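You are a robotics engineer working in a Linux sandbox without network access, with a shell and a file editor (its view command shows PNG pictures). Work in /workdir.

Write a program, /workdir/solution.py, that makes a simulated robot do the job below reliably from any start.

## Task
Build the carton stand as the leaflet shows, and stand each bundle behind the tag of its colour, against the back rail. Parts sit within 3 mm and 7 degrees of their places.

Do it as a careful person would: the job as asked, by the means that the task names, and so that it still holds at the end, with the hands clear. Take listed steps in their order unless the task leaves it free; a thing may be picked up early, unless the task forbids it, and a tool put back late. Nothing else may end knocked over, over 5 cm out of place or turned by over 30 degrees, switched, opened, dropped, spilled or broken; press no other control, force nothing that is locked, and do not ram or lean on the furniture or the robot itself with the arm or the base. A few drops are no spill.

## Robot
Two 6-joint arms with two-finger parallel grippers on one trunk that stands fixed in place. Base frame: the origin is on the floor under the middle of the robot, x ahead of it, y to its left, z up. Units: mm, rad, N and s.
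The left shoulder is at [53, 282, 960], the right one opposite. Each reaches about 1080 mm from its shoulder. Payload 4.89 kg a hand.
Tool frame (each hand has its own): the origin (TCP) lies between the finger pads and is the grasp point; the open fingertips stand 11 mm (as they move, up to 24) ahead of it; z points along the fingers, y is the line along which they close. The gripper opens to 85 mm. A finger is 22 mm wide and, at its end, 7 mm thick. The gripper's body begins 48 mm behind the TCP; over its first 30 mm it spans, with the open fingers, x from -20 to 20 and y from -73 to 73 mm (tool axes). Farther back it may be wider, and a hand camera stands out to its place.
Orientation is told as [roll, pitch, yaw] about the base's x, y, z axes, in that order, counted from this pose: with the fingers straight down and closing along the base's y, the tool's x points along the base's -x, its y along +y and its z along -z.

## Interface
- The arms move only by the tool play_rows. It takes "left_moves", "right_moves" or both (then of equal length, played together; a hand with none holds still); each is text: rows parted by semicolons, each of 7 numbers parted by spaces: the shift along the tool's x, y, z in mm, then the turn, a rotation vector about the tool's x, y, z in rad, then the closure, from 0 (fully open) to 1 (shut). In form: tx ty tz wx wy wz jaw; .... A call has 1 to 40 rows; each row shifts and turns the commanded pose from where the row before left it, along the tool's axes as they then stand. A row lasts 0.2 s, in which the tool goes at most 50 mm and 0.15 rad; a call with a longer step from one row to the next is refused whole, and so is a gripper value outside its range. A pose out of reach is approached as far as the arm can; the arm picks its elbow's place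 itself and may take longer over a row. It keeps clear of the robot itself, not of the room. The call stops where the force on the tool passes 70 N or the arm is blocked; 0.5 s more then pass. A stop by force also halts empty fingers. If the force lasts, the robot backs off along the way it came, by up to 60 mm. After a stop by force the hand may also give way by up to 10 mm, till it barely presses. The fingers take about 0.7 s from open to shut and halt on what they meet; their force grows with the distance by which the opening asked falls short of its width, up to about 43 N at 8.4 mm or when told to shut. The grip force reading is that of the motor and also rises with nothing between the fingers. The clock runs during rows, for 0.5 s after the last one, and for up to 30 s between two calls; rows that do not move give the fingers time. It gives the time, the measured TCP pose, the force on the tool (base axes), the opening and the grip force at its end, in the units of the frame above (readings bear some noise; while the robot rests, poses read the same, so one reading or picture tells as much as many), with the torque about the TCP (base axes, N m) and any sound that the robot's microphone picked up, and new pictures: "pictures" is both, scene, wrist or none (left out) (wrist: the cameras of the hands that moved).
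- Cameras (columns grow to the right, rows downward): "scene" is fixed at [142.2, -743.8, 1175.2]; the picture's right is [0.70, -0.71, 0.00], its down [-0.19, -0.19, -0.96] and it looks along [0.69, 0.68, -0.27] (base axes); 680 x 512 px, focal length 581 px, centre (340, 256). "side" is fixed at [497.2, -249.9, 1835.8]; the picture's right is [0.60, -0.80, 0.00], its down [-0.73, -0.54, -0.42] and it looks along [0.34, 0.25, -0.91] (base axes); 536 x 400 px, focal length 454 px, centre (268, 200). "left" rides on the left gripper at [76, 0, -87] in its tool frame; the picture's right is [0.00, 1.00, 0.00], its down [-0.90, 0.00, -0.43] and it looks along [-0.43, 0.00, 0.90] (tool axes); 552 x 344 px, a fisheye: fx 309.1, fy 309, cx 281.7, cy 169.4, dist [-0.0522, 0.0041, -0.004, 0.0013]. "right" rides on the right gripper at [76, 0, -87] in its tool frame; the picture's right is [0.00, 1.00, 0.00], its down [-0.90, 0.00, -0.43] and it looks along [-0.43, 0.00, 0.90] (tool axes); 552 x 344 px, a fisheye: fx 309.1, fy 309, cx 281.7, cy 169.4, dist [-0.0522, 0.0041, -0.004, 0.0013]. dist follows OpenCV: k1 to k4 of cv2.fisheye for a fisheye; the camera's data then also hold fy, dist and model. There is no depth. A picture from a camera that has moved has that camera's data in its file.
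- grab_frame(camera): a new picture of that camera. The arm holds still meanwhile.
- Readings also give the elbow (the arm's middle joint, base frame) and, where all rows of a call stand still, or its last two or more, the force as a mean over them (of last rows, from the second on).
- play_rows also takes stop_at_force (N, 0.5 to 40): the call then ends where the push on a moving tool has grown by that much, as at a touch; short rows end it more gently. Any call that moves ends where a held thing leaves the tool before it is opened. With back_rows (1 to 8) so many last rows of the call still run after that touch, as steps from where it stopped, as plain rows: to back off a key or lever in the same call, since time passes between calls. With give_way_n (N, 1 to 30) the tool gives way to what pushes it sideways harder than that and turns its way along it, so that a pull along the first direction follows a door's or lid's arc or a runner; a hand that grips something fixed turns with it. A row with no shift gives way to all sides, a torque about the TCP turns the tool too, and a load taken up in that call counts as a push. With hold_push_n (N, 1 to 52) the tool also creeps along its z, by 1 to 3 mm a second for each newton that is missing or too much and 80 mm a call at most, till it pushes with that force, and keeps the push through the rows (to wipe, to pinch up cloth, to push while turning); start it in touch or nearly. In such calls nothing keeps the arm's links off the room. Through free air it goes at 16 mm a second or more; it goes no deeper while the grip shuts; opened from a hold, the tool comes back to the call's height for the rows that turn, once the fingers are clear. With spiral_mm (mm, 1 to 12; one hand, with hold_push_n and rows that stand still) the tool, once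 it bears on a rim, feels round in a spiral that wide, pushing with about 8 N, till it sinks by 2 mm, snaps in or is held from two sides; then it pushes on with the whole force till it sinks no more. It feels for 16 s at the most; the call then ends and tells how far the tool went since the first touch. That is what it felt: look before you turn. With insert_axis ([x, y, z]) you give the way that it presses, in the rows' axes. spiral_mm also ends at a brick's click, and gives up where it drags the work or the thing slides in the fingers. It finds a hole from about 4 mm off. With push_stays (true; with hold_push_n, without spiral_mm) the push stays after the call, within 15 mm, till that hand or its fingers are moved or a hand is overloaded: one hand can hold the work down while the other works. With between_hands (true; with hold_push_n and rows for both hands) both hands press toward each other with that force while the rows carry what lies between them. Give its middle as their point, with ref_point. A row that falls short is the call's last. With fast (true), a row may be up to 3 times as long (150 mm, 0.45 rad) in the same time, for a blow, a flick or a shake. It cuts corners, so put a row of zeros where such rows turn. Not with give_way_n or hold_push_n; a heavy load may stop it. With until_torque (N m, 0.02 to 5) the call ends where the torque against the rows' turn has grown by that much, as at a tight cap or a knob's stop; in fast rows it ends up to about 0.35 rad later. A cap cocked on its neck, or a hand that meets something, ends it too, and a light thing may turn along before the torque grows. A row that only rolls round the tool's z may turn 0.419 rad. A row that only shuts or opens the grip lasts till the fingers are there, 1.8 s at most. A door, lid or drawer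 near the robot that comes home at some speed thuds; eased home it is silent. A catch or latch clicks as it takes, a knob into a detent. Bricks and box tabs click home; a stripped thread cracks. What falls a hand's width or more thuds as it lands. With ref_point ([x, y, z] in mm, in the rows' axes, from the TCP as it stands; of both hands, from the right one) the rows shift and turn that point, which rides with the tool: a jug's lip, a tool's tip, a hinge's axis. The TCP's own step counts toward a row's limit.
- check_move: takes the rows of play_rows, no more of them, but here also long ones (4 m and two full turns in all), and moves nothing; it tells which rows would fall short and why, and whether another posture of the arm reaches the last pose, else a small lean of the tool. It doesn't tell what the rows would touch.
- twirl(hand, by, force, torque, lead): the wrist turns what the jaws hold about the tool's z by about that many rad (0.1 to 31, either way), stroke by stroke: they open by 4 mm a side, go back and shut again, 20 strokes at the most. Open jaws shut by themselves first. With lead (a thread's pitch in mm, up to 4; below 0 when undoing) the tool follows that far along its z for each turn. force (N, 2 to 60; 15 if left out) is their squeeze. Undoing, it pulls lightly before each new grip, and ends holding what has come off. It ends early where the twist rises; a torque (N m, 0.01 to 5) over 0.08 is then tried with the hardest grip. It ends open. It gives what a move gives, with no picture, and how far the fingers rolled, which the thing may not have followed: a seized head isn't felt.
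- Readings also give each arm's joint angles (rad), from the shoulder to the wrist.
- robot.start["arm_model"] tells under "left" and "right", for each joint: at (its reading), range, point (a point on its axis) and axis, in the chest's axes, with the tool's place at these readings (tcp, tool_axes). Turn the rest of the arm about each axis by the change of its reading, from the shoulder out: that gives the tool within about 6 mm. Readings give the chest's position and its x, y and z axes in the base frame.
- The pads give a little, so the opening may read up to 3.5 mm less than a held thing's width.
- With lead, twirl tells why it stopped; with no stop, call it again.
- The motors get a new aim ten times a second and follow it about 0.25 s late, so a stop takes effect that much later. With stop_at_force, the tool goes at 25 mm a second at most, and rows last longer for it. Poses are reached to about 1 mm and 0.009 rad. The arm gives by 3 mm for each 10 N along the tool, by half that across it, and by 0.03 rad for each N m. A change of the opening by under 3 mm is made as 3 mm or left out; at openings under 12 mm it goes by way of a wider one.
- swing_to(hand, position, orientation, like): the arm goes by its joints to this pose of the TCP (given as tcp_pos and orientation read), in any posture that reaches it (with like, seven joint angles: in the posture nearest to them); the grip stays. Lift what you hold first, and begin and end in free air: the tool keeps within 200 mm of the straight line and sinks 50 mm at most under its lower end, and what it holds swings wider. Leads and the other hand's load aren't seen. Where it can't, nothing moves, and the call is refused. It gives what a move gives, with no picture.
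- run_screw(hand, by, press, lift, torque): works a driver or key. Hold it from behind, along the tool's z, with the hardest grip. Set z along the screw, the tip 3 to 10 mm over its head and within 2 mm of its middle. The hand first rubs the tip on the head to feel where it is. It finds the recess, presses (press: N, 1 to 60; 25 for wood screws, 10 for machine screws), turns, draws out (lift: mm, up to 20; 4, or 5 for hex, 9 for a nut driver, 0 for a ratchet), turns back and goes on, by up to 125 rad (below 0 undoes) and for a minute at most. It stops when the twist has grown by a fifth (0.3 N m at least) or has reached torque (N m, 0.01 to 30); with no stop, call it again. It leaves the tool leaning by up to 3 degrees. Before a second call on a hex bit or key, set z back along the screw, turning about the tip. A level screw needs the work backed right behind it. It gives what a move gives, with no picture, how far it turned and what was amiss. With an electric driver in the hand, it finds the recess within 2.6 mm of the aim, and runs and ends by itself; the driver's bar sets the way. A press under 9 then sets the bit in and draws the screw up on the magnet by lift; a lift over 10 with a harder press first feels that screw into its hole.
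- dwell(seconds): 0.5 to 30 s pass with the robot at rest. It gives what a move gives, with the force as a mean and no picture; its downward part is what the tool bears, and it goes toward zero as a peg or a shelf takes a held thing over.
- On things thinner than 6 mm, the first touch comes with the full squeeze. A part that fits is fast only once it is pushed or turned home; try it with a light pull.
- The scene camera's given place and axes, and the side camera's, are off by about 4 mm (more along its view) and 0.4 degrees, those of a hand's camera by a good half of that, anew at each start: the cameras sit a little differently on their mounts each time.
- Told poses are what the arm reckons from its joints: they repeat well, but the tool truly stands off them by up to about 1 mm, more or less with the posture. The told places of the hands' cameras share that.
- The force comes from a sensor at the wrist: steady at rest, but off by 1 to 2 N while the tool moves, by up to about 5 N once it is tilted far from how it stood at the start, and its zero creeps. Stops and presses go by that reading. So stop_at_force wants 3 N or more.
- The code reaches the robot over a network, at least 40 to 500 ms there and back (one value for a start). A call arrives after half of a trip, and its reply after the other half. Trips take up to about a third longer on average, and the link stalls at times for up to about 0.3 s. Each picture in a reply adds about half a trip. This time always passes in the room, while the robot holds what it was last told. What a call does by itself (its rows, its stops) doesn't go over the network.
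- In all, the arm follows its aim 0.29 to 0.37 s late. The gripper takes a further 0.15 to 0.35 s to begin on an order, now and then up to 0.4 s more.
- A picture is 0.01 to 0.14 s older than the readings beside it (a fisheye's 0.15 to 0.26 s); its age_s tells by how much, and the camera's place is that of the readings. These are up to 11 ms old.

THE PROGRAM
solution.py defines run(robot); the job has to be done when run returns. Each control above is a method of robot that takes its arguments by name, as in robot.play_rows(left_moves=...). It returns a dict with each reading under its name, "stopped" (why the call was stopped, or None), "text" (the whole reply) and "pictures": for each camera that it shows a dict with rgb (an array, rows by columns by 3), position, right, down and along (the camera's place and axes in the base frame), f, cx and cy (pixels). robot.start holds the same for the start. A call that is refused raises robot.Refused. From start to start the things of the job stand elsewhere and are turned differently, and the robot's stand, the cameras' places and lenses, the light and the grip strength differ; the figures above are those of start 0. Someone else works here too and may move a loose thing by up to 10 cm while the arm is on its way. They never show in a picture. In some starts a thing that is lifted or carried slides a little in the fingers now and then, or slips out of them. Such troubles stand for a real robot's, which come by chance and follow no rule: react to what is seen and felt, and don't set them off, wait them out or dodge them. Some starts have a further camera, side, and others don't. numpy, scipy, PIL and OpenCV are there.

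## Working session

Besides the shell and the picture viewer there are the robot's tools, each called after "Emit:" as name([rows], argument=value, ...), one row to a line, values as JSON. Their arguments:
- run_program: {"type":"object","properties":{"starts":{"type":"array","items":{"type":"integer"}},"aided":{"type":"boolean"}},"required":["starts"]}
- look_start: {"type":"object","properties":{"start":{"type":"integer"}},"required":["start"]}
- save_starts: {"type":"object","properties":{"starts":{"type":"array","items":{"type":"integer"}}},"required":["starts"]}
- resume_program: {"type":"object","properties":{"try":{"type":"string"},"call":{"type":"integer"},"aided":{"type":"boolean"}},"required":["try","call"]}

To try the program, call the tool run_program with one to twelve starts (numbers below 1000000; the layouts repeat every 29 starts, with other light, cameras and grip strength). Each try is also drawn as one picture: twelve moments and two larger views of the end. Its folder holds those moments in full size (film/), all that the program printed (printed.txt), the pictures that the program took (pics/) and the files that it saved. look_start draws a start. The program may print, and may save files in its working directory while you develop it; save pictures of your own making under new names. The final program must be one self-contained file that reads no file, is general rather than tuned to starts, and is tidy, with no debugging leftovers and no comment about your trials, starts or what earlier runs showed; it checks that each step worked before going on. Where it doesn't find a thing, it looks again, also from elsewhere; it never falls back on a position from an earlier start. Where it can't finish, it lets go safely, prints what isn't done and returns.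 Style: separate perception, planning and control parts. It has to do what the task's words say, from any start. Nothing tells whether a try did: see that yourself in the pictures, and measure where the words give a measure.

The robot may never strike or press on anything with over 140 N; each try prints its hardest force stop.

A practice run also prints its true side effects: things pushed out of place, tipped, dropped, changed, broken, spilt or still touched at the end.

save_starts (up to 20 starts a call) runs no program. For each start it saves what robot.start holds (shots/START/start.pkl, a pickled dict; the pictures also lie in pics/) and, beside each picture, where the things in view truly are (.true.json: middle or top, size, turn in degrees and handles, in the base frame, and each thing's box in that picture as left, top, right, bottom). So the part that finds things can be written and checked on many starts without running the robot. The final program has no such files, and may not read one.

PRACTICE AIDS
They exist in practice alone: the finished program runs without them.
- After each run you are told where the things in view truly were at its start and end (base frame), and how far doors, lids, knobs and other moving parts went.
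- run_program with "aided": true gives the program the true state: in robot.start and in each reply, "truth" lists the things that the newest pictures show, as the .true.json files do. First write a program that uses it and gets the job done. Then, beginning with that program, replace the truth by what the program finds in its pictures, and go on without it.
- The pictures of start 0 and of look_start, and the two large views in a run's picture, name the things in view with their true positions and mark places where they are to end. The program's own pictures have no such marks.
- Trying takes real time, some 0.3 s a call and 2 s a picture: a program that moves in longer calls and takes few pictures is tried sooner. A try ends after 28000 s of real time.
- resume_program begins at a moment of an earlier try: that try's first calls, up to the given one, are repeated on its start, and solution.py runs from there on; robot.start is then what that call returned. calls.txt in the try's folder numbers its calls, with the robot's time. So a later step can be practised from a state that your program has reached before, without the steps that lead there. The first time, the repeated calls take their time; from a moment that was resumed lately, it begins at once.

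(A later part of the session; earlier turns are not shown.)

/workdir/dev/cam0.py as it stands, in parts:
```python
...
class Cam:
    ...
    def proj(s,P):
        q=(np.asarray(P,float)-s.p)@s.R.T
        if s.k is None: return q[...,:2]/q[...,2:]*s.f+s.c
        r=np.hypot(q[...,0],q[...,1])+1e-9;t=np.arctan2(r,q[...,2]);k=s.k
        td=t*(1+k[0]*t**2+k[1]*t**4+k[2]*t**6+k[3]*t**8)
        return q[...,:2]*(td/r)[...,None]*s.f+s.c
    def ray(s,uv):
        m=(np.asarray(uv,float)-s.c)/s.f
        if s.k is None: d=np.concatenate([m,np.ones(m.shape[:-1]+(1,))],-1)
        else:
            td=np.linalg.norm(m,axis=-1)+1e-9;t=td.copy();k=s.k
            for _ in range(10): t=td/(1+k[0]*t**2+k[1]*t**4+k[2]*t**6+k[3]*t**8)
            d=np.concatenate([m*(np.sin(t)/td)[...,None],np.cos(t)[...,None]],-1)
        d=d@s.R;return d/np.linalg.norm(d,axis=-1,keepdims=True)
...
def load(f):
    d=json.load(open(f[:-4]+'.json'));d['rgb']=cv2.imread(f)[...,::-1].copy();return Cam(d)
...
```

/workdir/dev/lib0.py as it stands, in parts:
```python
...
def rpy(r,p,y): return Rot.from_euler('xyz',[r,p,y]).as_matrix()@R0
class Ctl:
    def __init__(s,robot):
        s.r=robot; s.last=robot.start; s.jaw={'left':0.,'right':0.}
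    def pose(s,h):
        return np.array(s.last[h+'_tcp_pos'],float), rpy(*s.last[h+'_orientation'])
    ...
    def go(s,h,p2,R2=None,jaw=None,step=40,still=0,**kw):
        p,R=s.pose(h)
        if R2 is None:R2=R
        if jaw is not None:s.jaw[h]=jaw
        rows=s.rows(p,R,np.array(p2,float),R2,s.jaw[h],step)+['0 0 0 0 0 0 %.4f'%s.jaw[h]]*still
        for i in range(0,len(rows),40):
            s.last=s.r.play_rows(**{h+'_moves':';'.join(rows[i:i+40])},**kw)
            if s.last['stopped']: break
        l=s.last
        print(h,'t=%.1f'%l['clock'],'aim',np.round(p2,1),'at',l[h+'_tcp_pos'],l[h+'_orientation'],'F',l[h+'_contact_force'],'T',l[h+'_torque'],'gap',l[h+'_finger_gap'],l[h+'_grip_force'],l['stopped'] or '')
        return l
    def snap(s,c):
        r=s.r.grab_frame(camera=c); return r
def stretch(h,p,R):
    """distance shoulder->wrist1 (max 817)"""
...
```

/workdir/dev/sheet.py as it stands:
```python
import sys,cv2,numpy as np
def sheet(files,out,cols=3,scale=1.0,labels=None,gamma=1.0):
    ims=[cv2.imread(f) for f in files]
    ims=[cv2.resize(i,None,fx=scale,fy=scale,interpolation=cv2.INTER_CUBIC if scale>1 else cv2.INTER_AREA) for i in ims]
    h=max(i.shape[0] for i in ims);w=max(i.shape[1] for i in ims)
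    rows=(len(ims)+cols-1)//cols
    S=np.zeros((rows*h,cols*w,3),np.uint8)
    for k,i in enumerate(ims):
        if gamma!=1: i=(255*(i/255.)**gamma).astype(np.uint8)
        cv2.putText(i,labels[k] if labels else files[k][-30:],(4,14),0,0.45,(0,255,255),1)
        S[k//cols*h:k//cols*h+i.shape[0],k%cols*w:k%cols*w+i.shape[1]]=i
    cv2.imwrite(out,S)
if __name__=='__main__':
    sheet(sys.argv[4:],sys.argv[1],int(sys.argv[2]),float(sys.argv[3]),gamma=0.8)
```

```bash
cd /workdir; d=$(ls -d runs/* | tail -1); head -42 $d/printed.txt | cut -c1-200; ls $d/pics | grep png | tr '\n' ' '
```

```text
right t=1.6 aim [ 650 -120 1050] at [650.1, -119.7, 1050.0] [-0.004, 0.002, 0.0] F [-0.8, 0.6, 0.0] T [-0.07, -0.12, 0.01] gap 85.3 0.1 
2.8 [650.0, -119.8, 1049.9] [-0.002, 0.0, 0.0]
4.0 [650.1, -119.8, 1049.9] [-0.002, 0.0, 0.0]
5.2 [650.0, -119.8, 1049.9] [-0.002, 0.0, 0.0]
0 0 0 0 0 0 0 | 6.3 [650.0, -119.8, 1049.9] [-0.002, 0.0, 0.0] [-0.4, 0.2, 0.2] 85.3 0.0 None
0 0 0 0 0 0 0 | 7.4 [650.0, -119.8, 1049.9] [-0.002, 0.0, 0.0] [-0.5, 0.2, 0.3] 85.3 0.1 None
0.3 0 0 0 0 0 0 | 8.5 [650.0, -119.8, 1049.9] [-0.002, 0.0, 0.0] [-0.3, 0.0, 0.2] 85.3 0.0 None
0.3 0 0 0 0 0 0 | 9.5 [650.0, -119.8, 1049.9] [-0.002, 0.0, 0.0] [-0.3, 0.2, 0.2] 85.3 0.1 None
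0.3 0 0 0 0 0 0 | 10.7 [649.6, -119.1, 1049.8] [-0.002, 0.0, 0.0] [-0.5, 0.2, 0.0] 85.3 0.1 None
0.3 0 0 0 0 0 0 | 11.7 [648.8, -119.8, 1049.9] [-0.002, 0.0, 0.0] [-0.4, 0.0, 0.2] 85.3 0.1 None
0.3 0 0 0 0 0 0 | 12.8 [648.8, -119.7, 1050.0] [-0.002, 0.0, 0.0] [-0.5, 0.0, 0.2] 85.3 0.0 None
-0.3 0 0 0 0 0 0 | 13.8 [648.8, -119.7, 1050.0] [-0.002, 0.0, 0.0] [-0.3, 0.0, 0.1] 85.3 0.1 None
-0.3 0 0 0 0 0 0 | 14.8 [648.8, -119.7, 1050.0] [-0.002, 0.0, 0.0] [-0.2, 0.2, 0.1] 85.3 0.0 None
-0.3 0 0 0 0 0 0 | 15.9 [649.8, -119.7, 1050.0] [-0.002, 0.0, 0.0] [-0.4, -0.1, 0.2] 85.3 0.0 None
-0.3 0 0 0 0 0 0 | 17.0 [649.8, -119.7, 1050.1] [-0.002, 0.0, 0.0] [-0.4, 0.0, 0.2] 85.3 0.1 None
-0.3 0 0 0 0 0 0 | 18.0 [649.8, -119.7, 1050.1] [-0.002, 0.0, 0.0] [-0.2, -0.1, 0.2] 85.3 0.1 None
0 0.5 0 0 0 0 0 | 19.1 [650.4, -119.0, 1050.1] [-0.002, 0.0, 0.0] [-0.2, -0.2, 0.0] 85.3 0.1 None
0 0.5 0 0 0 0 0 | 20.1 [650.4, -119.1, 1050.1] [-0.002, 0.0, 0.0] [-0.1, -0.3, 0.0] 85.3 0.1 None
0 0.5 0 0 0 0 0 | 21.2 [650.4, -117.7, 1050.1] [-0.002, 0.0, 0.0] [0.1, -0.5, 0.1] 85.3 0.1 None
0 -0.5 0 0 0 0 0 | 22.3 [650.4, -117.9, 1050.2] [-0.002, 0.0, 0.0] [0.0, -0.3, 0.3] 85.3 0.1 None
0 -0.5 0 0 0 0 0 | 23.4 [650.1, -119.5, 1050.1] [0.0, 0.0, 0.0] [0.4, -0.1, 0.2] 85.3 0.1 None
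0 -0.5 0 0 0 0 0 | 24.4 [650.2, -119.5, 1050.1] [-0.002, 0.0, 0.0] [0.3, -0.1, 0.3] 85.3 0.2 None
0 0 0.5 0 0 0 0 | 25.5 [650.2, -119.5, 1050.1] [-0.002, 0.0, 0.0] [0.4, -0.2, 0.0] 85.3 0.1 None
0 0 0.5 0 0 0 0 | 26.6 [650.3, -119.6, 1049.1] [-0.002, 0.0, 0.0] [0.0, -0.1, 0.1] 85.3 0.0 None
0 0 0.5 0 0 0 0 | 27.6 [650.2, -119.6, 1049.1] [-0.002, 0.0, 0.0] [0.0, -0.2, 0.5] 85.3 0.2 None
0 0 0 0 0 0.004 0 | 28.6 [650.2, -119.6, 1049.1] [-0.002, 0.0, 0.0] [0.2, -0.2, 0.4] 85.3 0.1 None
0 0 0 0 0 0.004 0 | 29.8 [650.2, -119.6, 1049.1] [-0.002, 0.0, -0.009] [-0.3, -0.1, 0.3] 85.3 0.0 None
0 0 0 0 0 0.004 0 | 30.8 [650.2, -119.6, 1049.1] [-0.002, 0.0, -0.009] [-0.4, -0.2, 0.2] 85.3 0.0 None
0 0 0 0 0 -0.004 0 | 32.0 [650.2, -119.6, 1049.1] [-0.002, 0.0, -0.009] [-0.3, 0.0, 0.1] 85.3 0.1 None
0 0 0 0 0 -0.004 0 | 33.1 [650.2, -119.6, 1049.1] [-0.002, 0.0, -0.009] [-0.3, -0.2, 0.6] 85.3 0.0 None
0 0 0 0 0 -0.004 0 | 34.2 [650.2, -119.6, 1049.1] [-0.002, 0.0, 0.0] [-0.3, -0.1, 0.2] 85.3 0.1 None
0 30 0 0 0 0 0;0 0 0 0 0 0 0;0 0 0 0 0 0 | 35.6 [649.9, -89.8, 1048.6] [-0.002, 0.0, 0.0] [0.4, 0.0, 0.3] 85.3 0.0 None
0 -30 0 0 0 0 0;0 0 0 0 0 0 0;0 0 0 0 0  | 37.1 [650.3, -120.1, 1049.1] [0.0, 0.0, -0.002] [0.3, 0.5, 0.0] 85.3 0.0 None
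0 30 0 0 0 0 0;0 0 0 0 0 0 0;0 0 0 0 0 0 | 38.6 [650.4, -89.6, 1048.8] [-0.002, 0.0, 0.0] [0.7, 0.0, -0.1] 85.3 0.0 None
0 -30 0 0 0 0 0;0 0 0 0 0 0 0;0 0 0 0 0  | 40.1 [649.9, -119.2, 1048.8] [0.0, 0.0, 0.0] [0.4, 0.6, 0.4] 85.3 0.0 None
left t=44.7 aim [ 650  170 1120] at [650.2, 170.0, 1120.6] [0.003, -1.124, -1.569] F [-1.9, -0.8, 0.0] T [-0.01, -0.03, 0.24] gap 85.3 0.0 
right t=46.6 aim [ 650  -90 1010] at [650.4, -90.2, 1010.1] [-0.002, 0.0, 0.0] F [-0.3, -0.4, 0.2] T [0.05, -0.05, 0.02] gap 85.3 0.1 
right t=51.1 aim [ 650  -90 1010] at [650.4, -90.3, 1010.0] [0.002, -0.005, 1.573] F [-0.6, 0.3, 0.0] T [-0.05, -0.1, 0.01] gap 85.3 0.0 
right t=53.6 aim [ 650  -90 1010] at [650.3, -90.2, 1010.0] [0.002, -0.004, 1.573] F [-0.2, 0.1, 0.3] T [-0.02, -0.04, 0.0] gap 42.9 0.0 
right t=56.4 aim [ 650  -90 1010] at [650.0, -90.1, 1009.9] [-0.004, 0.002, 1.564] F [-0.3, 0.2, 0.1] T [-0.02, -0.05, 0.01] gap 20.8 0.0 
right t=59.2 aim [ 650  -90 1010] at [650.1, -90.1, 1009.9] [-0.003, 0.002, 1.573] F [0.0, 0.2, 0.1] T [-0.02, 0.0, -0.01] gap 5.7 0.1 
right t=62.0 aim [ 650  -90 1010] at [649.4, -89.6, 1010.1] [0.002, -0.004, 1.573] F [-0.3, 0.3, 0.1] T [-0.03, -0.05, 0.01] gap 0.0 34.7 
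000_left.png 000_right.png 000_scene.png 000_side.png 046_left.png 049_left.png 051_left.png 052_right.png 055_left.png 056_right.png 058_left.png 059_right.png 062_left.png 063_right.png 067_right.png 073_right.png 087_right.png 
```

```bash
cd /workdir; d=runs/005_start0; sed -n 43,52p $d/printed.txt | cut -c1-170; cat > dev/sil.py <<'E'
import sys;sys.path.insert(0,'dev')
from cam0 import *
from lib0 import rpy
d='runs/005_start0/pics/'
T=[]
for f,yaw,ax,off in[('046_left',0,0,0),('049_left',np.pi/2,1,0),('051_left',np.pi/2,1,0),('058_left',np.pi/2,1,0)]:
    c=load(d+f+'.png');R=rpy(0,0,yaw);p=np.array([650.3,-90.2,1010])
    a,b=np.meshgrid(np.arange(-110,110,.5),np.arange(-200,40,.5))
    P=p+a[...,None]*R[:,ax]+b[...,None]*R[:,2]
    m=c.proj(P).astype('f');im=cv2.remap(c.rgb,m[...,0],m[...,1],cv2.INTER_CUBIC)
    im=(255*(im/255.)**0.55).astype('u1')
    for v in range(-100,101,20):
        im[::4,int((v+110)*2)]=(255,0,0);cv2.putText(im,str(v),(int((v+110)*2)-10,475),0,.3,(0,0,255))
    for v in range(-200,40,20):
        im[int((v+200)*2),::4]=(255,0,0);cv2.putText(im,str(v),(0,int((v+200)*2)),0,.3,(255,255,0))
    T.append(im)
cv2.imwrite('dev/a.png',np.hstack(T)[...,::-1])
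E
python3 dev/sil.py; python3 dev/sheet.py dev/b.png 3 1 $d/pics/{052,056,059,063,067,073}_right.png
```

```text
left t=66.6 aim [ 600  300 1120] at [600.8, 299.7, 1120.4] [0.002, 0.002, 0.0] F [0.4, -0.5, 0.9] T [0.07, 0.04, 0.0] gap 85.3 0.1 
right t=68.7 aim [733 -87 900] at [732.7, -87.9, 899.8] [0.0, 0.003, 1.599] F [0.3, 0.1, 0.1] T [-0.01, 0.02, 0.0] gap 38.1 0.0 
right t=70.7 aim [733 -87 790] at [733.0, -86.8, 790.5] [0.0, 0.003, 1.599] F [0.2, 0.4, -0.4] T [-0.04, 0.03, 0.02] gap 38.1 0.1 
[0.5, 0.4, -0.3]
right t=75.2 aim [733 -87 790] at [732.9, -86.9, 789.7] [0.0, 0.004, 1.608] F [-0.1, 0.3, 0.5] T [-0.05, -0.01, 0.0] gap 18.1 42.6 
right t=76.8 aim [733 -87 830] at [732.9, -86.8, 829.5] [0.0, 0.004, 1.608] F [0.3, -0.2, -0.9] T [0.02, 0.04, 0.0] gap 18.1 42.8 
[0.1, 0.3, -1.1] [-0.04, 0.0, -0.01]
right t=79.8 aim [713 -87 830] at [713.7, -86.9, 830.8] [0.0, 0.004, 1.608] F [0.6, 0.5, -0.1] T [-0.05, 0.07, 0.01] gap 18.1 42.9 
right t=82.8 aim [713 -87 785] at [712.4, -86.7, 789.5] [0.0, 0.004, 1.608] F [0.0, -0.2, 1.2] T [0.0, -0.01, -0.01] gap 18.1 42.7 stopped in row 10 (right hand): the for
right t=85.7 aim [712.4 -86.7 789.5] at [712.4, -86.7, 789.5] [0.0, 0.004, 1.608] F [0.2, -0.1, 0.0] T [0.01, 0.01, 0.03] gap 38.1 0.0 
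```

View /workdir/dev/a.png

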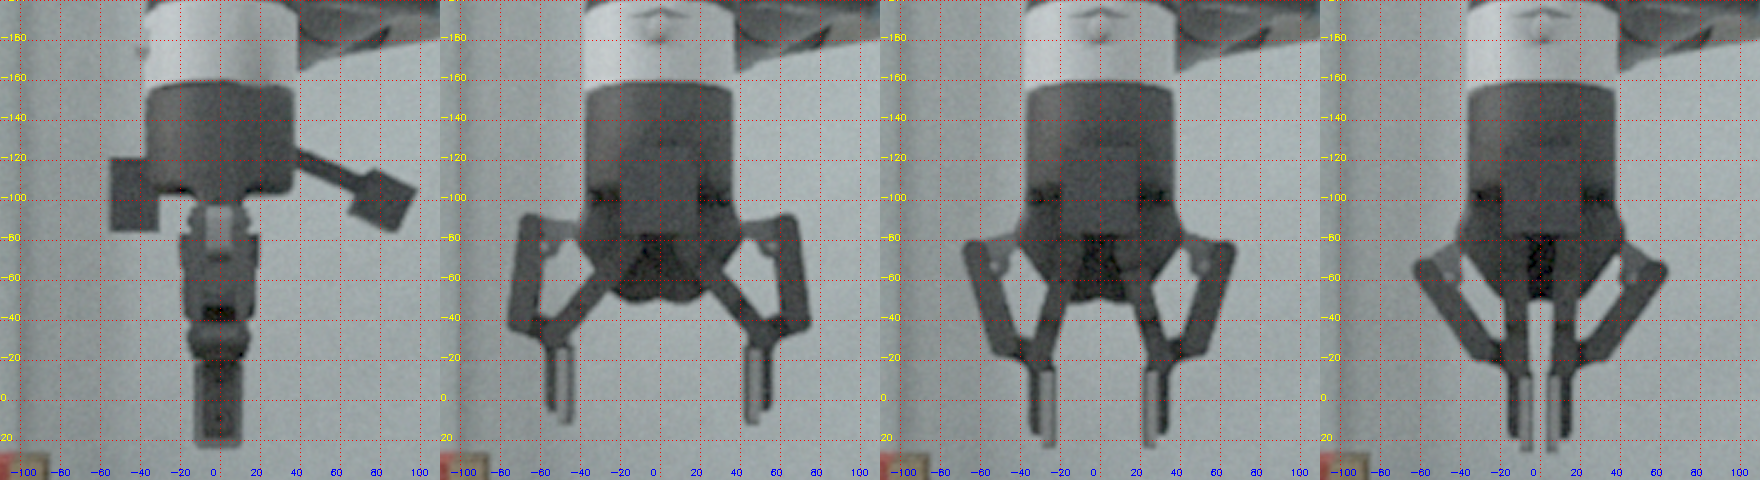

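View /workdir/dev/b.png

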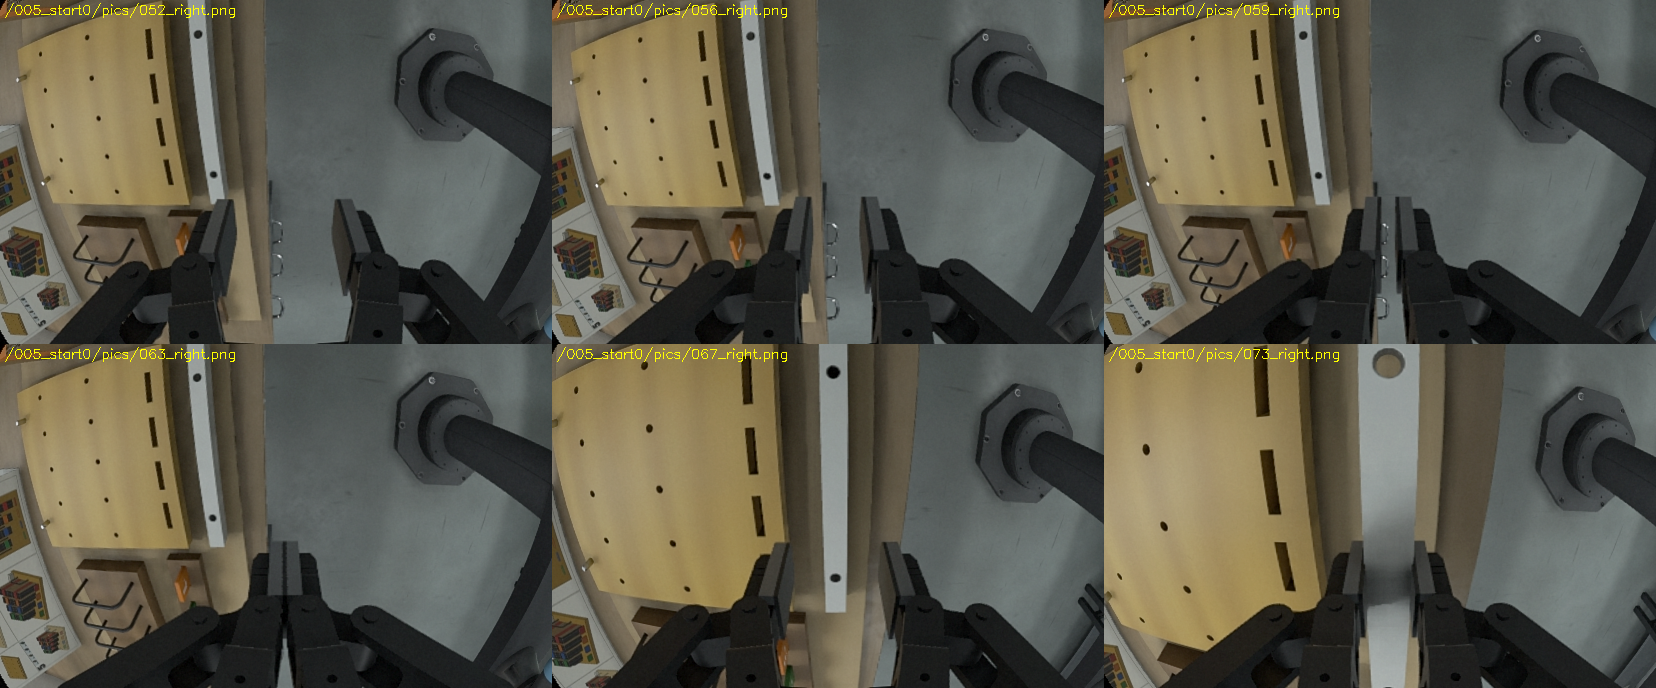

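```bash
cd /workdir
python3 - <<'E'
s=open('dev/lib0.py').read()
s=s.replace("s.jaw={'left':0.,'right':0.}","s.jaw={'left':0.,'right':0.};s.cmd={h:s.pose(h) for h in s.jaw}")
s=s.replace("p,R=s.pose(h)\n        if R2","p,R=s.cmd[h]\n        if R2")
s=s.replace("        l=s.last\n","        l=s.last\n        s.cmd[h]=(np.array(p2,float),R2)\n        if l['stopped'] or 'hold_push_n' in kw or 'out of reach' in l['text']: s.cmd[h]=s.pose(h)\n        if 'hold_push_n' in kw or 'out of reach' in l['text'] or 'sound' in l['text'] or 'heard' in l['text']: print([x for x in l['text'].split('\\n') if not x.startswith(('left_','right_','chest','clock'))])\n")
open('dev/lib0.py','w').write(s)
E
cat dev/lib0.py - > solution.py <<'E'
def run(robot):
    c=Ctl(robot)
    ya=np.radians(2);U=np.array([np.cos(ya),np.sin(ya),0]);V=np.array([-np.sin(ya),np.cos(ya),0]);Z=np.array([0,0,1.])
    B=np.array([898,-81,0.])
    W=lambda u,v,z:B+u*U+v*V+z*Z
    def weigh(h):
        c.last=robot.dwell(seconds=1);print('weigh',c.last[h+'_contact_force'],c.last[h+'_torque'])
    # hoop
    h='left';R=rpy(0,-0.45,ya);z=R[:,2]
    g=W(20,180,845)-z*13
    c.go(h,g+80*Z,R,jaw=0.7,still=2);c.snap(h)
    c.go(h,g,step=20,still=2);weigh(h)
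    c.go(h,g,jaw=1,still=5);c.snap(h)
    c.go(h,g+40*Z,step=5,still=2);weigh(h);c.snap(h)
    g=W(25,104,845)-z*13
    c.go(h,g+40*Z);c.go(h,g+24*Z,still=2);c.snap(h)
    c.go('right',W(20,-110,960),rpy(0,-0.3,ya+np.pi/2),still=2);c.snap('right')
    c.go('right',W(20,-40,900),rpy(0,-0.3,ya+np.pi/2),still=2);c.snap('right')
    c.go(h,g-3*Z,step=3,stop_at_force=6);c.snap('right')
    if c.pose(h)[0][2]>g[2]+6:
        c.go(h,c.cmd[h][0],still=3,hold_push_n=10,spiral_mm=3,insert_axis=list(R.T@-Z));c.snap('right')
    c.go(h,c.cmd[h][0],jaw=0.7,still=4)
    c.go(h,c.cmd[h][0]+100*Z);r=c.snap('right')
    # tag, by faces
    R=rpy(0,0,ya-np.pi/2);z=R[:,2];g=W(-110,237,812+9)
    c.go(h,g+80*Z,R,jaw=0.7,still=2);c.snap(h)
    c.go(h,g,step=20,still=2);weigh(h)
    c.go(h,g,jaw=1,still=5);c.snap(h)
    c.go(h,g+40*Z,step=5,still=2);weigh(h);c.snap(h)
    g=W(-106,78,821)
    c.go('right',W(-130,-90,900),rpy(0,-0.3,ya+np.pi/2-0.6),still=2)
    c.go(h,g+40*Z);c.go(h,g+24*Z,still=2);c.snap(h);c.snap('right')
    c.go(h,g-3*Z,step=3,stop_at_force=6);c.snap('right')
    if c.pose(h)[0][2]>g[2]+6:
        c.go(h,c.cmd[h][0],still=3,hold_push_n=10,spiral_mm=3,insert_axis=list(R.T@-Z));c.snap('right')
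    c.go(h,c.cmd[h][0],jaw=0.7,still=4)
    c.go(h,c.cmd[h][0]+100*Z);r=c.snap('right')
    c.go(h,[650,300,1050])
    # pull base
    h='right';R=rpy(0,-0.65,ya);z=R[:,2]
    c.go(h,W(60,0,900),R)
    c.go(h,W(150,0,810),R);c.go(h,W(150,0,780),R,stop_at_force=5,step=5)
    for i in range(5): c.go(h,c.cmd[h][0]-9*U,stop_at_force=20,step=3,still=0)
    c.go(h,c.cmd[h][0]+5*U+50*Z)
    c.go(h,W(0,0,1000),R)
    # bundle
    R=rpy(0,0,ya);g=W(-10,-308,894+3)
    c.go(h,g+80*Z,R,jaw=0.4,still=2)
    c.go(h,g,step=20,still=2);weigh(h)
    for j in(0.56,0.605,0.65,0.7):
        c.go(h,g,jaw=j,still=4)
    c.go(h,g+20*Z,step=10,still=2);weigh(h);c.snap(h)
    c.go(h,g-3*Z,step=3,stop_at_force=5)
    c.go(h,c.cmd[h][0],jaw=0.4,still=4)
    c.go(h,g+80*Z)
E
```

```text
(no output)
```

Emit:
run_program(starts=[0])

```text
start 0: the program ran to its end; ended at 123 s after 66 calls; force stops 0; side effects: none; picture: runs/006_start0/film.png
truly, at the start (base frame, mm): stand base middle [898.0, -81.0, 778.0], turned -88.0 degrees; wire hoop middle [905.0, 279.0, 805.0], turned -88.0 degrees; wire hoop middle [907.0, 234.0, 805.0], turned -88.0 degrees; wire hoop middle [909.0, 189.0, 805.0], turned -88.0 degrees; wire hoop middle [910.0, 144.0, 805.0], turned -88.0 degrees; wire hoop middle [912.0, 99.0, 805.0], turned -88.0 degrees; back rail middle [733.0, -87.0, 772.0], turned -88.0 degrees; green size tag middle [780.0, 152.0, 787.0], turned -88.0 degrees; green-banded bundle middle [897.0, -323.0, 808.0], turned -88.0 degrees; blue size tag middle [775.0, 280.0, 787.0], turned -88.0 degrees; blue-banded bundle middle [901.0, -455.0, 813.0], turned -88.0 degrees; orange size tag middle [782.0, 88.0, 787.0], turned -88.0 degrees; orange-banded bundle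 middle [894.0, -257.0, 819.0], turned -88.0 degrees; red size tag middle [778.0, 216.0, 787.0], turned -88.0 degrees; red-banded bundle middle [899.0, -389.0, 826.0], turned -88.0 degrees; tag holder middle [779.0, 184.0, 767.0], turned -88.0 degrees
truly, at the end (base frame, mm): stand base middle [899.0, -83.0, 778.0], turned -88.0 degrees; wire hoop middle [905.0, 279.0, 805.0], turned -88.0 degrees; wire hoop middle [907.0, 234.0, 805.0], turned -88.0 degrees; wire hoop middle [909.0, 189.0, 805.0], turned -88.0 degrees; wire hoop middle [910.0, 144.0, 805.0], turned -88.0 degrees; wire hoop middle [920.0, 22.0, 803.0], turned -88.0 degrees; back rail middle [733.0, -87.0, 772.0], turned -88.0 degrees; green size tag middle [820.0, -8.0, 783.0], turned -91.0 degrees; green-banded bundle middle [897.0, -323.0, 808.0], turned -88.0 degrees; blue size tag middle [776.0, 257.0, 787.0], turned -89.0 degrees; blue-banded bundle middle [901.0, -455.0, 813.0], turned -88.0 degrees; orange size tag middle [772.0, -3.0, 783.0], turned 5.0 degrees; orange-banded bundle middle [894.0, -256.0, 819.0], turned -88.0 degrees; red size tag middle [779.0, 193.0, 787.0], turned -87.0 degrees; red-banded bundle middle [899.0, -389.0, 826.0], turned -88.0 degrees; tag holder middle [780.0, 161.0, 767.0], turned -88.0 degrees
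truly, parts that move: flat cup carton second long base flap turns from 90 (shut) to 0 (open) degrees: 0 at the start, 0 to 0 on the way, 0 at the end
, -75.8, 820.5] [0.01, -0.679, 0.025] F [-0.1, 0.7, 0.5] T [-0.08, 0.01, -0.07] gap 85.3 0.1 
right t=91.8 aim [1023.9  -75.9  820.3] at [1024.3, -76.0, 820.4] [0.01, -0.679, 0.025] F [-0.1, 0.8, 0.8] T [-0.1, 0.04, -0.08] gap 85.3 0.1 
right t=93.3 aim [1014.9  -76.3  820.3] at [1014.7, -76.4, 820.9] [0.01, -0.679, 0.025] F [-0.1, 1.0, 0.7] T [-0.11, 0.04, -0.09] gap 85.3 0.1 
right t=94.7 aim [1005.9  -76.6  820.3] at [1006.0, -76.3, 821.2] [0.01, -0.679, 0.025] F [0.3, 1.0, 0.3] T [-0.12, 0.03, -0.1] gap 85.3 0.1 
right t=96.0 aim [1010.9  -76.4  870.3] at [1010.5, -76.3, 870.0] [0.01, -0.677, 0.025] F [0.2, 0.7, -0.4] T [-0.09, -0.03, -0.08] gap 85.3 0.0 
right t=98.1 aim [ 898.  -81. 1000.] at [897.8, -81.0, 1000.4] [0.004, -0.647, 0.033] F [-0.3, 0.8, 0.2] T [-0.1, -0.05, -0.08] gap 85.3 0.1 
right t=101.0 aim [ 898.8 -389.2  977. ] at [898.4, -389.4, 977.6] [0.0, 0.002, 0.037] F [0.0, 0.6, -0.2] T [-0.09, -0.01, 0.01] gap 51.3 0.1 
right t=103.1 aim [ 898.8 -389.2  897. ] at [898.5, -389.3, 897.8] [-0.001, 0.0, 0.037] F [0.3, 0.3, 0.2] T [-0.03, 0.02, 0.02] gap 51.3 0.1 
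weigh [0.3, 0.3, 0.1] [-0.04, 0.03, 0.02]
right t=107.0 aim [ 898.8 -389.2  897. ] at [898.5, -389.3, 897.9] [-0.001, 0.0, 0.037] F [0.2, 0.4, 0.2] T [-0.05, 0.02, 0.02] gap 37.3 0.1 
right t=108.9 aim [ 898.8 -389.2  897. ] at [898.5, -389.3, 897.9] [-0.001, 0.0, 0.037] F [0.1, 0.4, 0.2] T [-0.04, 0.0, 0.03] gap 34.3 4.3 
right t=111.2 aim [ 898.8 -389.2  897. ] at [898.5, -389.3, 898.0] [-0.002, -0.001, 0.037] F [-0.4, 0.2, 0.6] T [-0.02, -0.03, 0.01] gap 34.0 18.4 
right t=113.3 aim [ 898.8 -389.2  897. ] at [898.4, -389.2, 898.1] [-0.002, -0.001, 0.037] F [-0.7, 0.3, 0.1] T [-0.04, -0.07, 0.01] gap 33.2 39.0 
right t=114.9 aim [ 898.8 -389.2  917. ] at [898.3, -389.2, 917.7] [-0.002, 0.0, 0.037] F [0.3, 0.0, -2.1] T [0.01, 0.04, 0.01] gap 33.2 38.3 
weigh [0.2, -0.1, -2.2] [0.03, 0.02, 0.0]
right t=119.5 aim [ 898.8 -389.2  894. ] at [898.8, -389.4, 898.3] [-0.002, -0.003, 0.037] F [-0.4, 0.4, 0.4] T [-0.05, -0.05, 0.02] gap 33.2 38.1 stopped in row 8 (right hand): the force on the tool changed by as much as was asked; the commanded pose now lies on the row's line, as far along as the tool got
right t=121.8 aim [ 898.8 -389.4  898.3] at [898.8, -389.4, 898.3] [-0.002, -0.001, 0.037] F [0.3, 0.3, 0.2] T [-0.03, 0.03, 0.01] gap 51.3 0.1 
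right t=123.0 aim [ 898.8 -389.2  977. ] at [898.7, -389.2, 976.5] [-0.002, -0.003, 0.037] F [0.0, -0.3, -0.9] T [0.05, 0.0, 0.01] gap 51.3 0.0
```

```bash
cd /workdir; d=$(ls -d runs/* | tail -1); head -44 $d/printed.txt | sed 's/; the commanded pose now lies.*//; s/the force on the tool changed by as much as was asked//' | cut -c1-330; python3 dev/sheet.py dev/a.png 3 1 $(ls $d/pics/*.png | grep -v 000_ | head -15)
```

```text
left t=3.0 aim [906.1  99.4 936.7] at [905.6, 99.2, 936.7] [-0.002, -0.45, 0.031] F [-0.4, -0.1, -0.3] T [0.03, -0.1, 0.01] gap 25.1 0.1 
left t=5.3 aim [906.1  99.4 856.7] at [905.7, 99.3, 856.9] [-0.002, -0.45, 0.031] F [-0.1, 0.0, 0.0] T [0.04, -0.04, 0.01] gap 25.1 0.1 
weigh [0.1, -0.1, -0.1] [0.04, -0.02, 0.02]
left t=9.7 aim [906.1  99.4 856.7] at [905.6, 99.4, 857.0] [-0.002, -0.45, 0.031] F [0.0, 0.0, -0.1] T [0.04, -0.04, 0.02] gap 5.9 41.6 
left t=12.8 aim [906.1  99.4 896.7] at [905.8, 99.4, 897.0] [-0.002, -0.45, 0.031] F [-0.7, 0.0, -0.6] T [0.05, -0.11, 0.0] gap 5.9 41.4 
weigh [-0.6, -0.2, -0.5] [0.07, -0.11, 0.01]
left t=16.2 aim [913.7  23.6 896.7] at [913.6, 23.1, 896.8] [-0.002, -0.45, 0.031] F [-1.0, 0.3, -0.8] T [-0.01, -0.17, -0.02] gap 5.9 41.4 
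left t=17.6 aim [913.7  23.6 880.7] at [913.8, 23.2, 881.1] [-0.002, -0.45, 0.033] F [0.0, -0.9, -0.2] T [0.14, 0.0, 0.06] gap 5.9 41.4 
right t=21.9 aim [ 921.8 -190.2  960. ] at [922.1, -190.6, 959.8] [0.0, -0.302, 1.604] F [-0.6, -0.6, -0.2] T [0.08, -0.09, -0.02] gap 85.3 0.0 
right t=24.1 aim [ 919.4 -120.3  900. ] at [919.5, -120.0, 900.2] [0.0, -0.302, 1.604] F [-0.5, -0.2, 0.0] T [0.02, -0.07, -0.01] gap 85.3 0.0 
left t=27.1 aim [913.7  23.6 853.7] at [913.8, 23.6, 854.7] [-0.002, -0.45, 0.033] F [0.5, 0.6, 2.4] T [-0.05, 0.04, -0.03] gap 5.9 41.4 
left t=29.7 aim [913.7  23.6 853.7] at [913.9, 23.8, 853.9] [-0.002, -0.45, 0.033] F [-0.4, -0.1, 0.7] T [0.03, -0.05, 0.02] gap 25.9 0.0 
left t=31.2 aim [913.7  23.6 953.7] at [914.0, 23.5, 953.2] [-0.002, -0.449, 0.033] F [0.0, 0.3, 0.2] T [0.0, -0.02, -0.03] gap 25.9 0.1 
left t=35.5 aim [779.8 152.  901. ] at [779.7, 151.8, 901.1] [-0.001, 0.002, -1.536] F [0.2, -1.0, 0.1] T [0.14, 0.02, 0.0] gap 25.9 0.1 
left t=37.9 aim [779.8 152.  821. ] at [779.6, 151.8, 820.6] [-0.001, 0.002, -1.536] F [0.0, -0.5, 0.6] T [0.08, 0.0, 0.01] gap 25.9 0.2 
weigh [-0.3, -0.2, 0.4] [0.03, -0.06, 0.02]
left t=42.1 aim [779.8 152.  821. ] at [779.6, 151.8, 820.7] [-0.001, 0.002, -1.536] F [-0.3, -0.3, 0.3] T [0.04, -0.05, 0.01] gap 5.9 41.5 
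left t=45.2 aim [779.8 152.  861. ] at [779.5, 151.9, 861.1] [-0.001, 0.002, -1.536] F [0.3, -0.4, -0.8] T [0.06, 0.04, -0.01] gap 5.9 41.3 
weigh [0.1, -0.7, -0.2] [0.08, 0.01, -0.01]
right t=49.7 aim [ 771.2 -175.5  900. ] at [771.5, -175.4, 900.4] [-0.002, -0.304, 1.004] F [-0.1, 0.6, 0.0] T [-0.08, -0.02, -0.02] gap 85.3 0.2 
left t=51.4 aim [789.3  -6.7 861. ] at [790.7, -6.2, 872.0] [0.012, 0.007, -1.534] F [0.1, 6.2, 19.6] T [0.15, 0.02, 0.02] gap 5.9 41.5 
left t=52.9 aim [789.3  -6.7 845. ] at [791.3, -6.7, 871.8] [0.019, 0.003, -1.534] F [-3.2, 6.5, 47.2] T [0.28, 0.27, -0.01] gap 5.9 41.3 
left t=54.8 aim [789.3  -6.7 818. ] at [793.1, -8.3, 871.8] [0.019, 0.002, -1.534] F [-0.1, 1.0, 3.2] T [-0.03, 0.09, -0.01] gap 5.9 41.7 stopped in row 3 (left hand): 
["left joints allow a turn about the tool's z of: [1.745, -4.189]", 'the left tool went since the first touch: [1.0, 2.4, -0.2]']
left t=72.5 aim [793.1  -8.3 871.8] at [793.6, -6.0, 871.6] [0.019, -0.005, -1.555] F [-1.1, -1.0, 7.0] T [-0.08, -0.09, 0.0] gap 5.9 41.8 
left t=75.5 aim [793.6  -6.  871.6] at [794.5, -5.4, 871.8] [0.019, -0.005, -1.555] F [-0.2, -0.2, 0.1] T [0.03, -0.03, 0.0] gap 25.9 0.1 
left t=76.9 aim [793.6  -6.  971.6] at [793.0, -4.3, 966.8] [0.019, 0.004, -1.534] F [-0.4, -0.6, -0.2] T [0.07, -0.06, -0.01] gap 25.9 0.0 
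left t=79.9 aim [ 650  300 1050] at [643.8, 298.1, 1048.1] [0.021, 0.002, -1.534] F [-0.4, 0.2, 0.0] T [-0.01, -0.05, 0.01] gap 25.9 0.0 
right t=82.6 aim [958.  -78.9 900. ] at [958.1, -78.9, 900.5] [0.005, -0.651, 0.028] F [-0.4, 0.7, 0.0] T [-0.1, -0.07, -0.07] gap 85.3 0.0 
right t=84.3 aim [1047.9  -75.8  810. ] at [1047.9, -75.9, 811.5] [0.005, -0.651, 0.03] F [0.9, 1.2, 0.5] T [-0.15, 0.13, -0.11] gap 85.3 0.1 
right t=87.4 aim [1047.9  -75.8  780. ] at [1050.9, -75.0, 820.3] [0.01, -0.679, 0.025] F [0.0, 1.2, -0.4] T [-0.14, -0.05, -0.12] gap 85.3 0.0 stopped in row 6 (right hand): the arm was blocked (forearm on something outside); the commanded pose is now the measured one
right t=88.8 aim [1041.9  -75.3  820.3] at [1041.5, -75.5, 820.5] [0.01, -0.679, 0.025] F [0.5, 0.9, 0.5] T [-0.1, 0.07, -0.09] gap 85.3 0.1 
right t=90.4 aim [1032.9  -75.6  820.3] at [1032.6, -75.8, 820.5] [0.01, -0.679, 0.025] F [-0.1, 0.7, 0.5] T [-0.08, 0.01, -0.07] gap 85.3 0.1 
right t=91.8 aim [1023.9  -75.9  820.3] at [1024.3, -76.0, 820.4] [0.01, -0.679, 0.025] F [-0.1, 0.8, 0.8] T [-0.1, 0.04, -0.08] gap 85.3 0.1 
right t=93.3 aim [1014.9  -76.3  820.3] at [1014.7, -76.4, 820.9] [0.01, -0.679, 0.025] F [-0.1, 1.0, 0.7] T [-0.11, 0.04, -0.09] gap 85.3 0.1 
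right t=94.7 aim [1005.9  -76.6  820.3] at [1006.0, -76.3, 821.2] [0.01, -0.679, 0.025] F [0.3, 1.0, 0.3] T [-0.12, 0.03, -0.1] gap 85.3 0.1 
right t=96.0 aim [1010.9  -76.4  870.3] at [1010.5, -76.3, 870.0] [0.01, -0.677, 0.025] F [0.2, 0.7, -0.4] T [-0.09, -0.03, -0.08] gap 85.3 0.0 
right t=98.1 aim [ 898.  -81. 1000.] at [897.8, -81.0, 1000.4] [0.004, -0.647, 0.033] F [-0.3, 0.8, 0.2] T [-0.1, -0.05, -0.08] gap 85.3 0.1 
right t=101.0 aim [ 898.8 -389.2  977. ] at [898.4, -389.4, 977.6] [0.0, 0.002, 0.037] F [0.0, 0.6, -0.2] T [-0.09, -0.01, 0.01] gap 51.3 0.1 
right t=103.1 aim [ 898.8 -389.2  897. ] at [898.5, -389.3, 897.8] [-0.001, 0.0, 0.037] F [0.3, 0.3, 0.2] T [-0.03, 0.02, 0.02] gap 51.3 0.1 
weigh [0.3, 0.3, 0.1] [-0.04, 0.03, 0.02]
right t=107.0 aim [ 898.8 -389.2  897. ] at [898.5, -389.3, 897.9] [-0.001, 0.0, 0.037] F [0.2, 0.4, 0.2] T [-0.05, 0.02, 0.02] gap 37.3 0.1 
right t=108.9 aim [ 898.8 -389.2  897. ] at [898.5, -389.3, 897.9] [-0.001, 0.0, 0.037] F [0.1, 0.4, 0.2] T [-0.04, 0.0, 0.03] gap 34.3 4.3 
right t=111.2 aim [ 898.8 -389.2  897. ] at [898.5, -389.3, 898.0] [-0.002, -0.001, 0.037] F [-0.4, 0.2, 0.6] T [-0.02, -0.03, 0.01] gap 34.0 18.4 
```

View /workdir/dev/a.png

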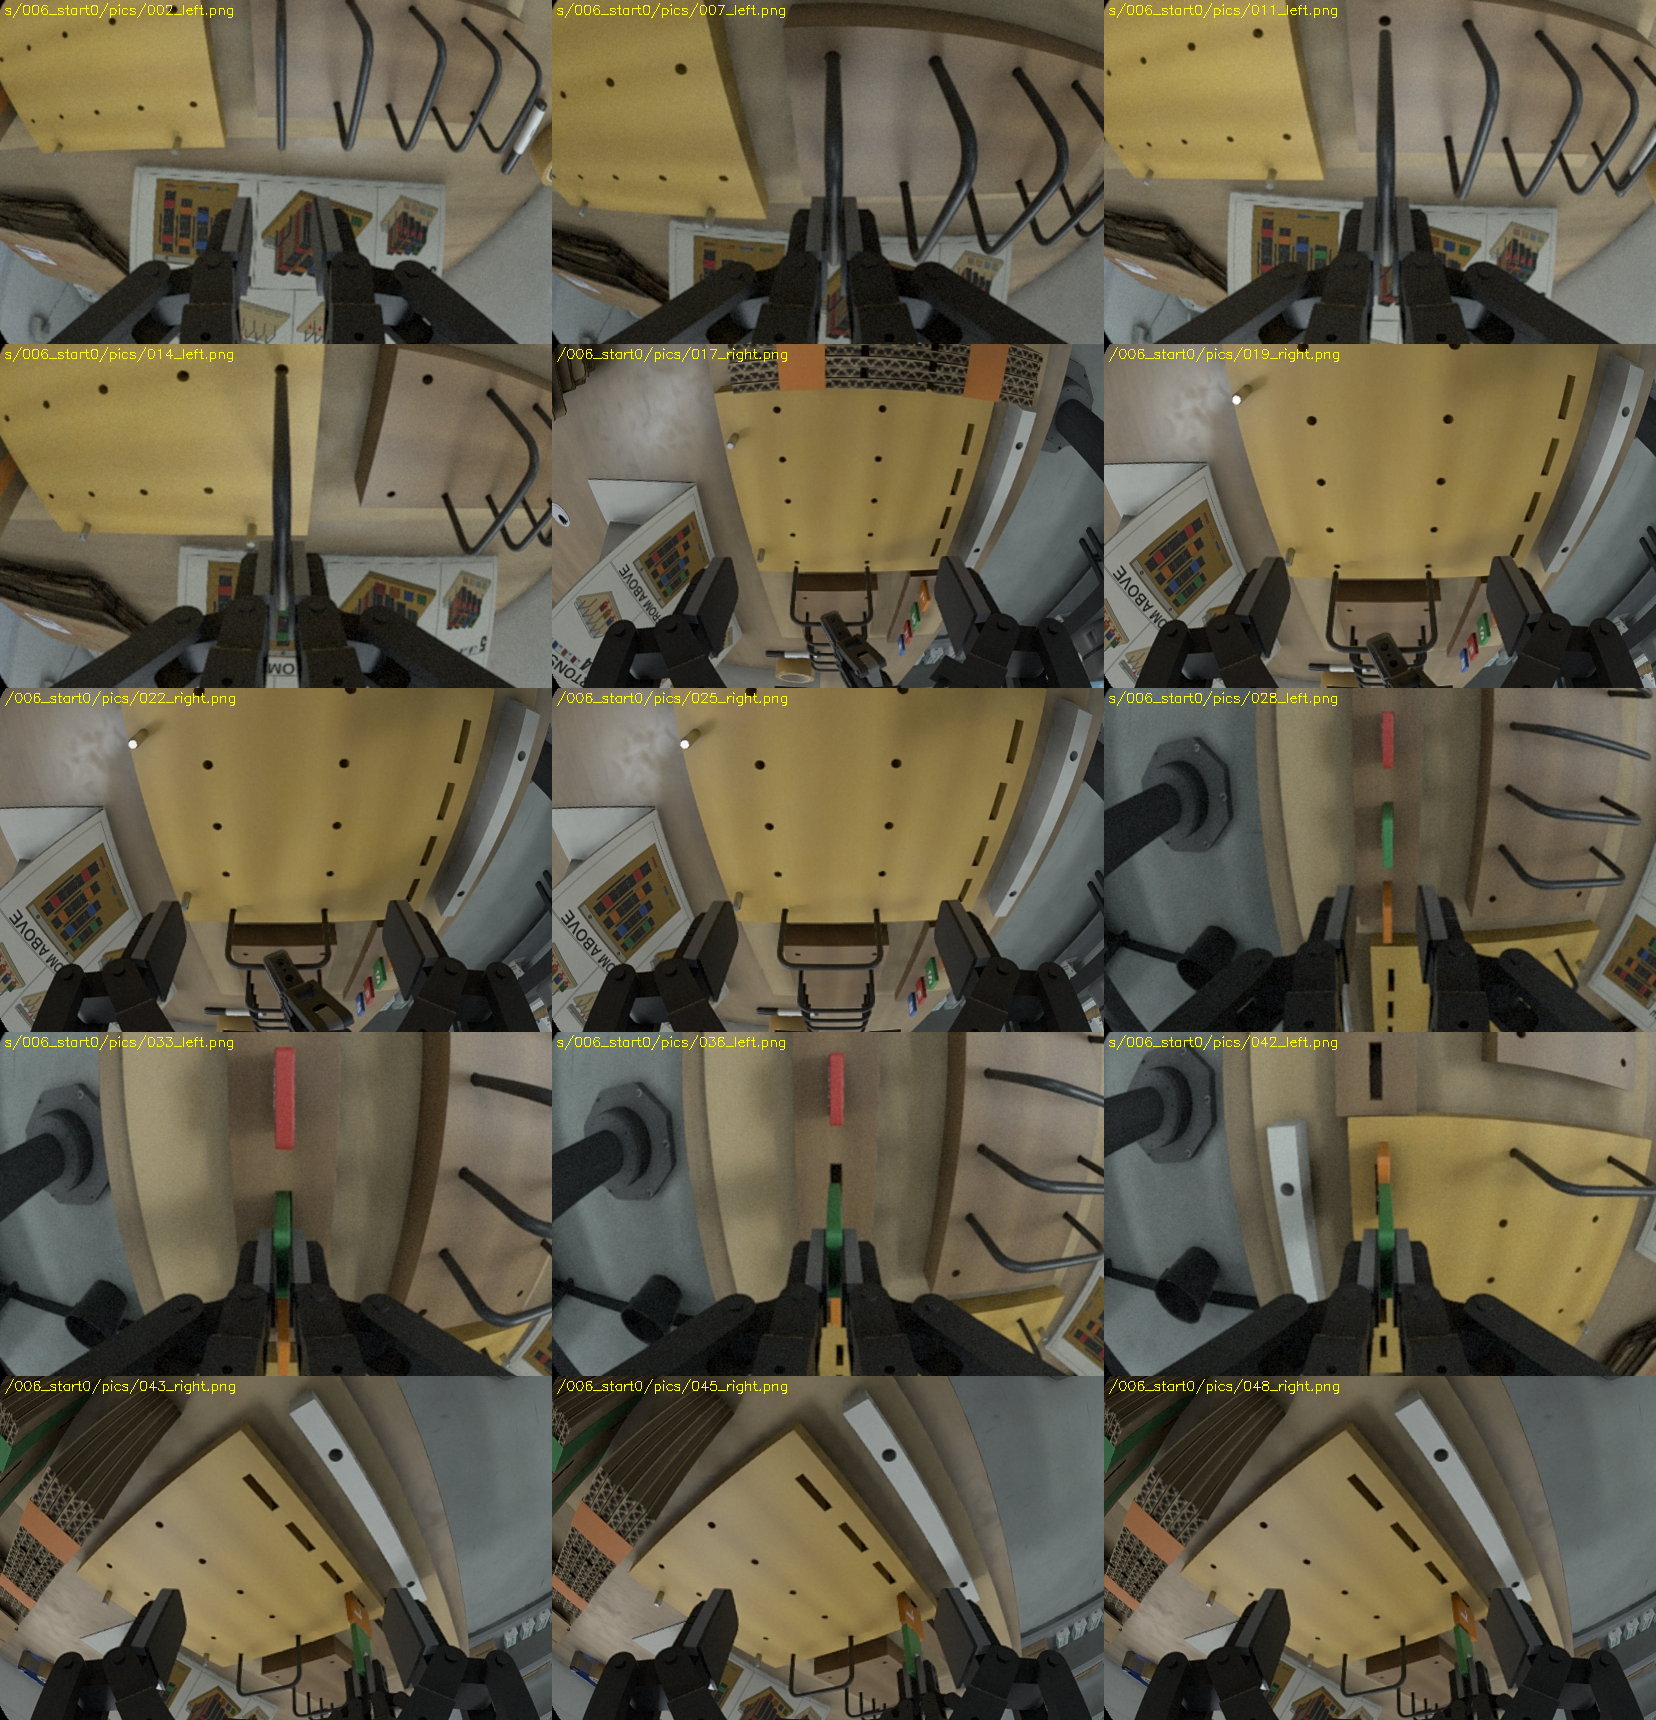

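```bash
cd /workdir
cat dev/lib0.py - > solution.py <<'E'
def run(robot):
    c=Ctl(robot)
    c.go('right',[571,-350,1100])
    c.go('left',[900,20,1050],rpy(0,-0.5,-0.15),still=2);c.snap('left')
    c.go('left',[1000,-10,930],rpy(0,-0.5,-0.15),still=2,stop_at_force=4);c.snap('left')
    c.go('left',[1040,-15,880],rpy(0,-0.6,-0.15),still=2,stop_at_force=4);c.snap('left');c.snap('left')
E
cat > /tmp/t.py <<'E'
import sys;sys.path.insert(0,'/workdir/dev')
from cam0 import *
a=load('/workdir/runs/004_start0/pics/003_left.png');b=load('/workdir/runs/004_start0/pics/006_left.png')
def tri(pa,pb):
    A=0;B=0
    for c,p in((a,pa),(b,pb)):
        d=c.ray(np.array(p)/1.7);M=np.eye(3)-np.outer(d,d);A=A+M;B=B+M@c.p
    return np.linalg.solve(A,B)
for pa,pb in[((326,225),(1280-938,182)),((438,219),(1434-938,170)),((324,343),(1280-938,338)),((440,337),(1441-938,331)),((295,217),(1237-938,171)),((746,196),(1792-938,156))]: print(tri(pa,pb).round())
E
python3 /tmp/t.py
```

```text
[1097.  -53.  757.]
[1096.   55.  770.]
[1150.  -57.  852.]
[1145.   50.  858.]
[1087.  -84.  750.]
[1113.  340.  755.]
```

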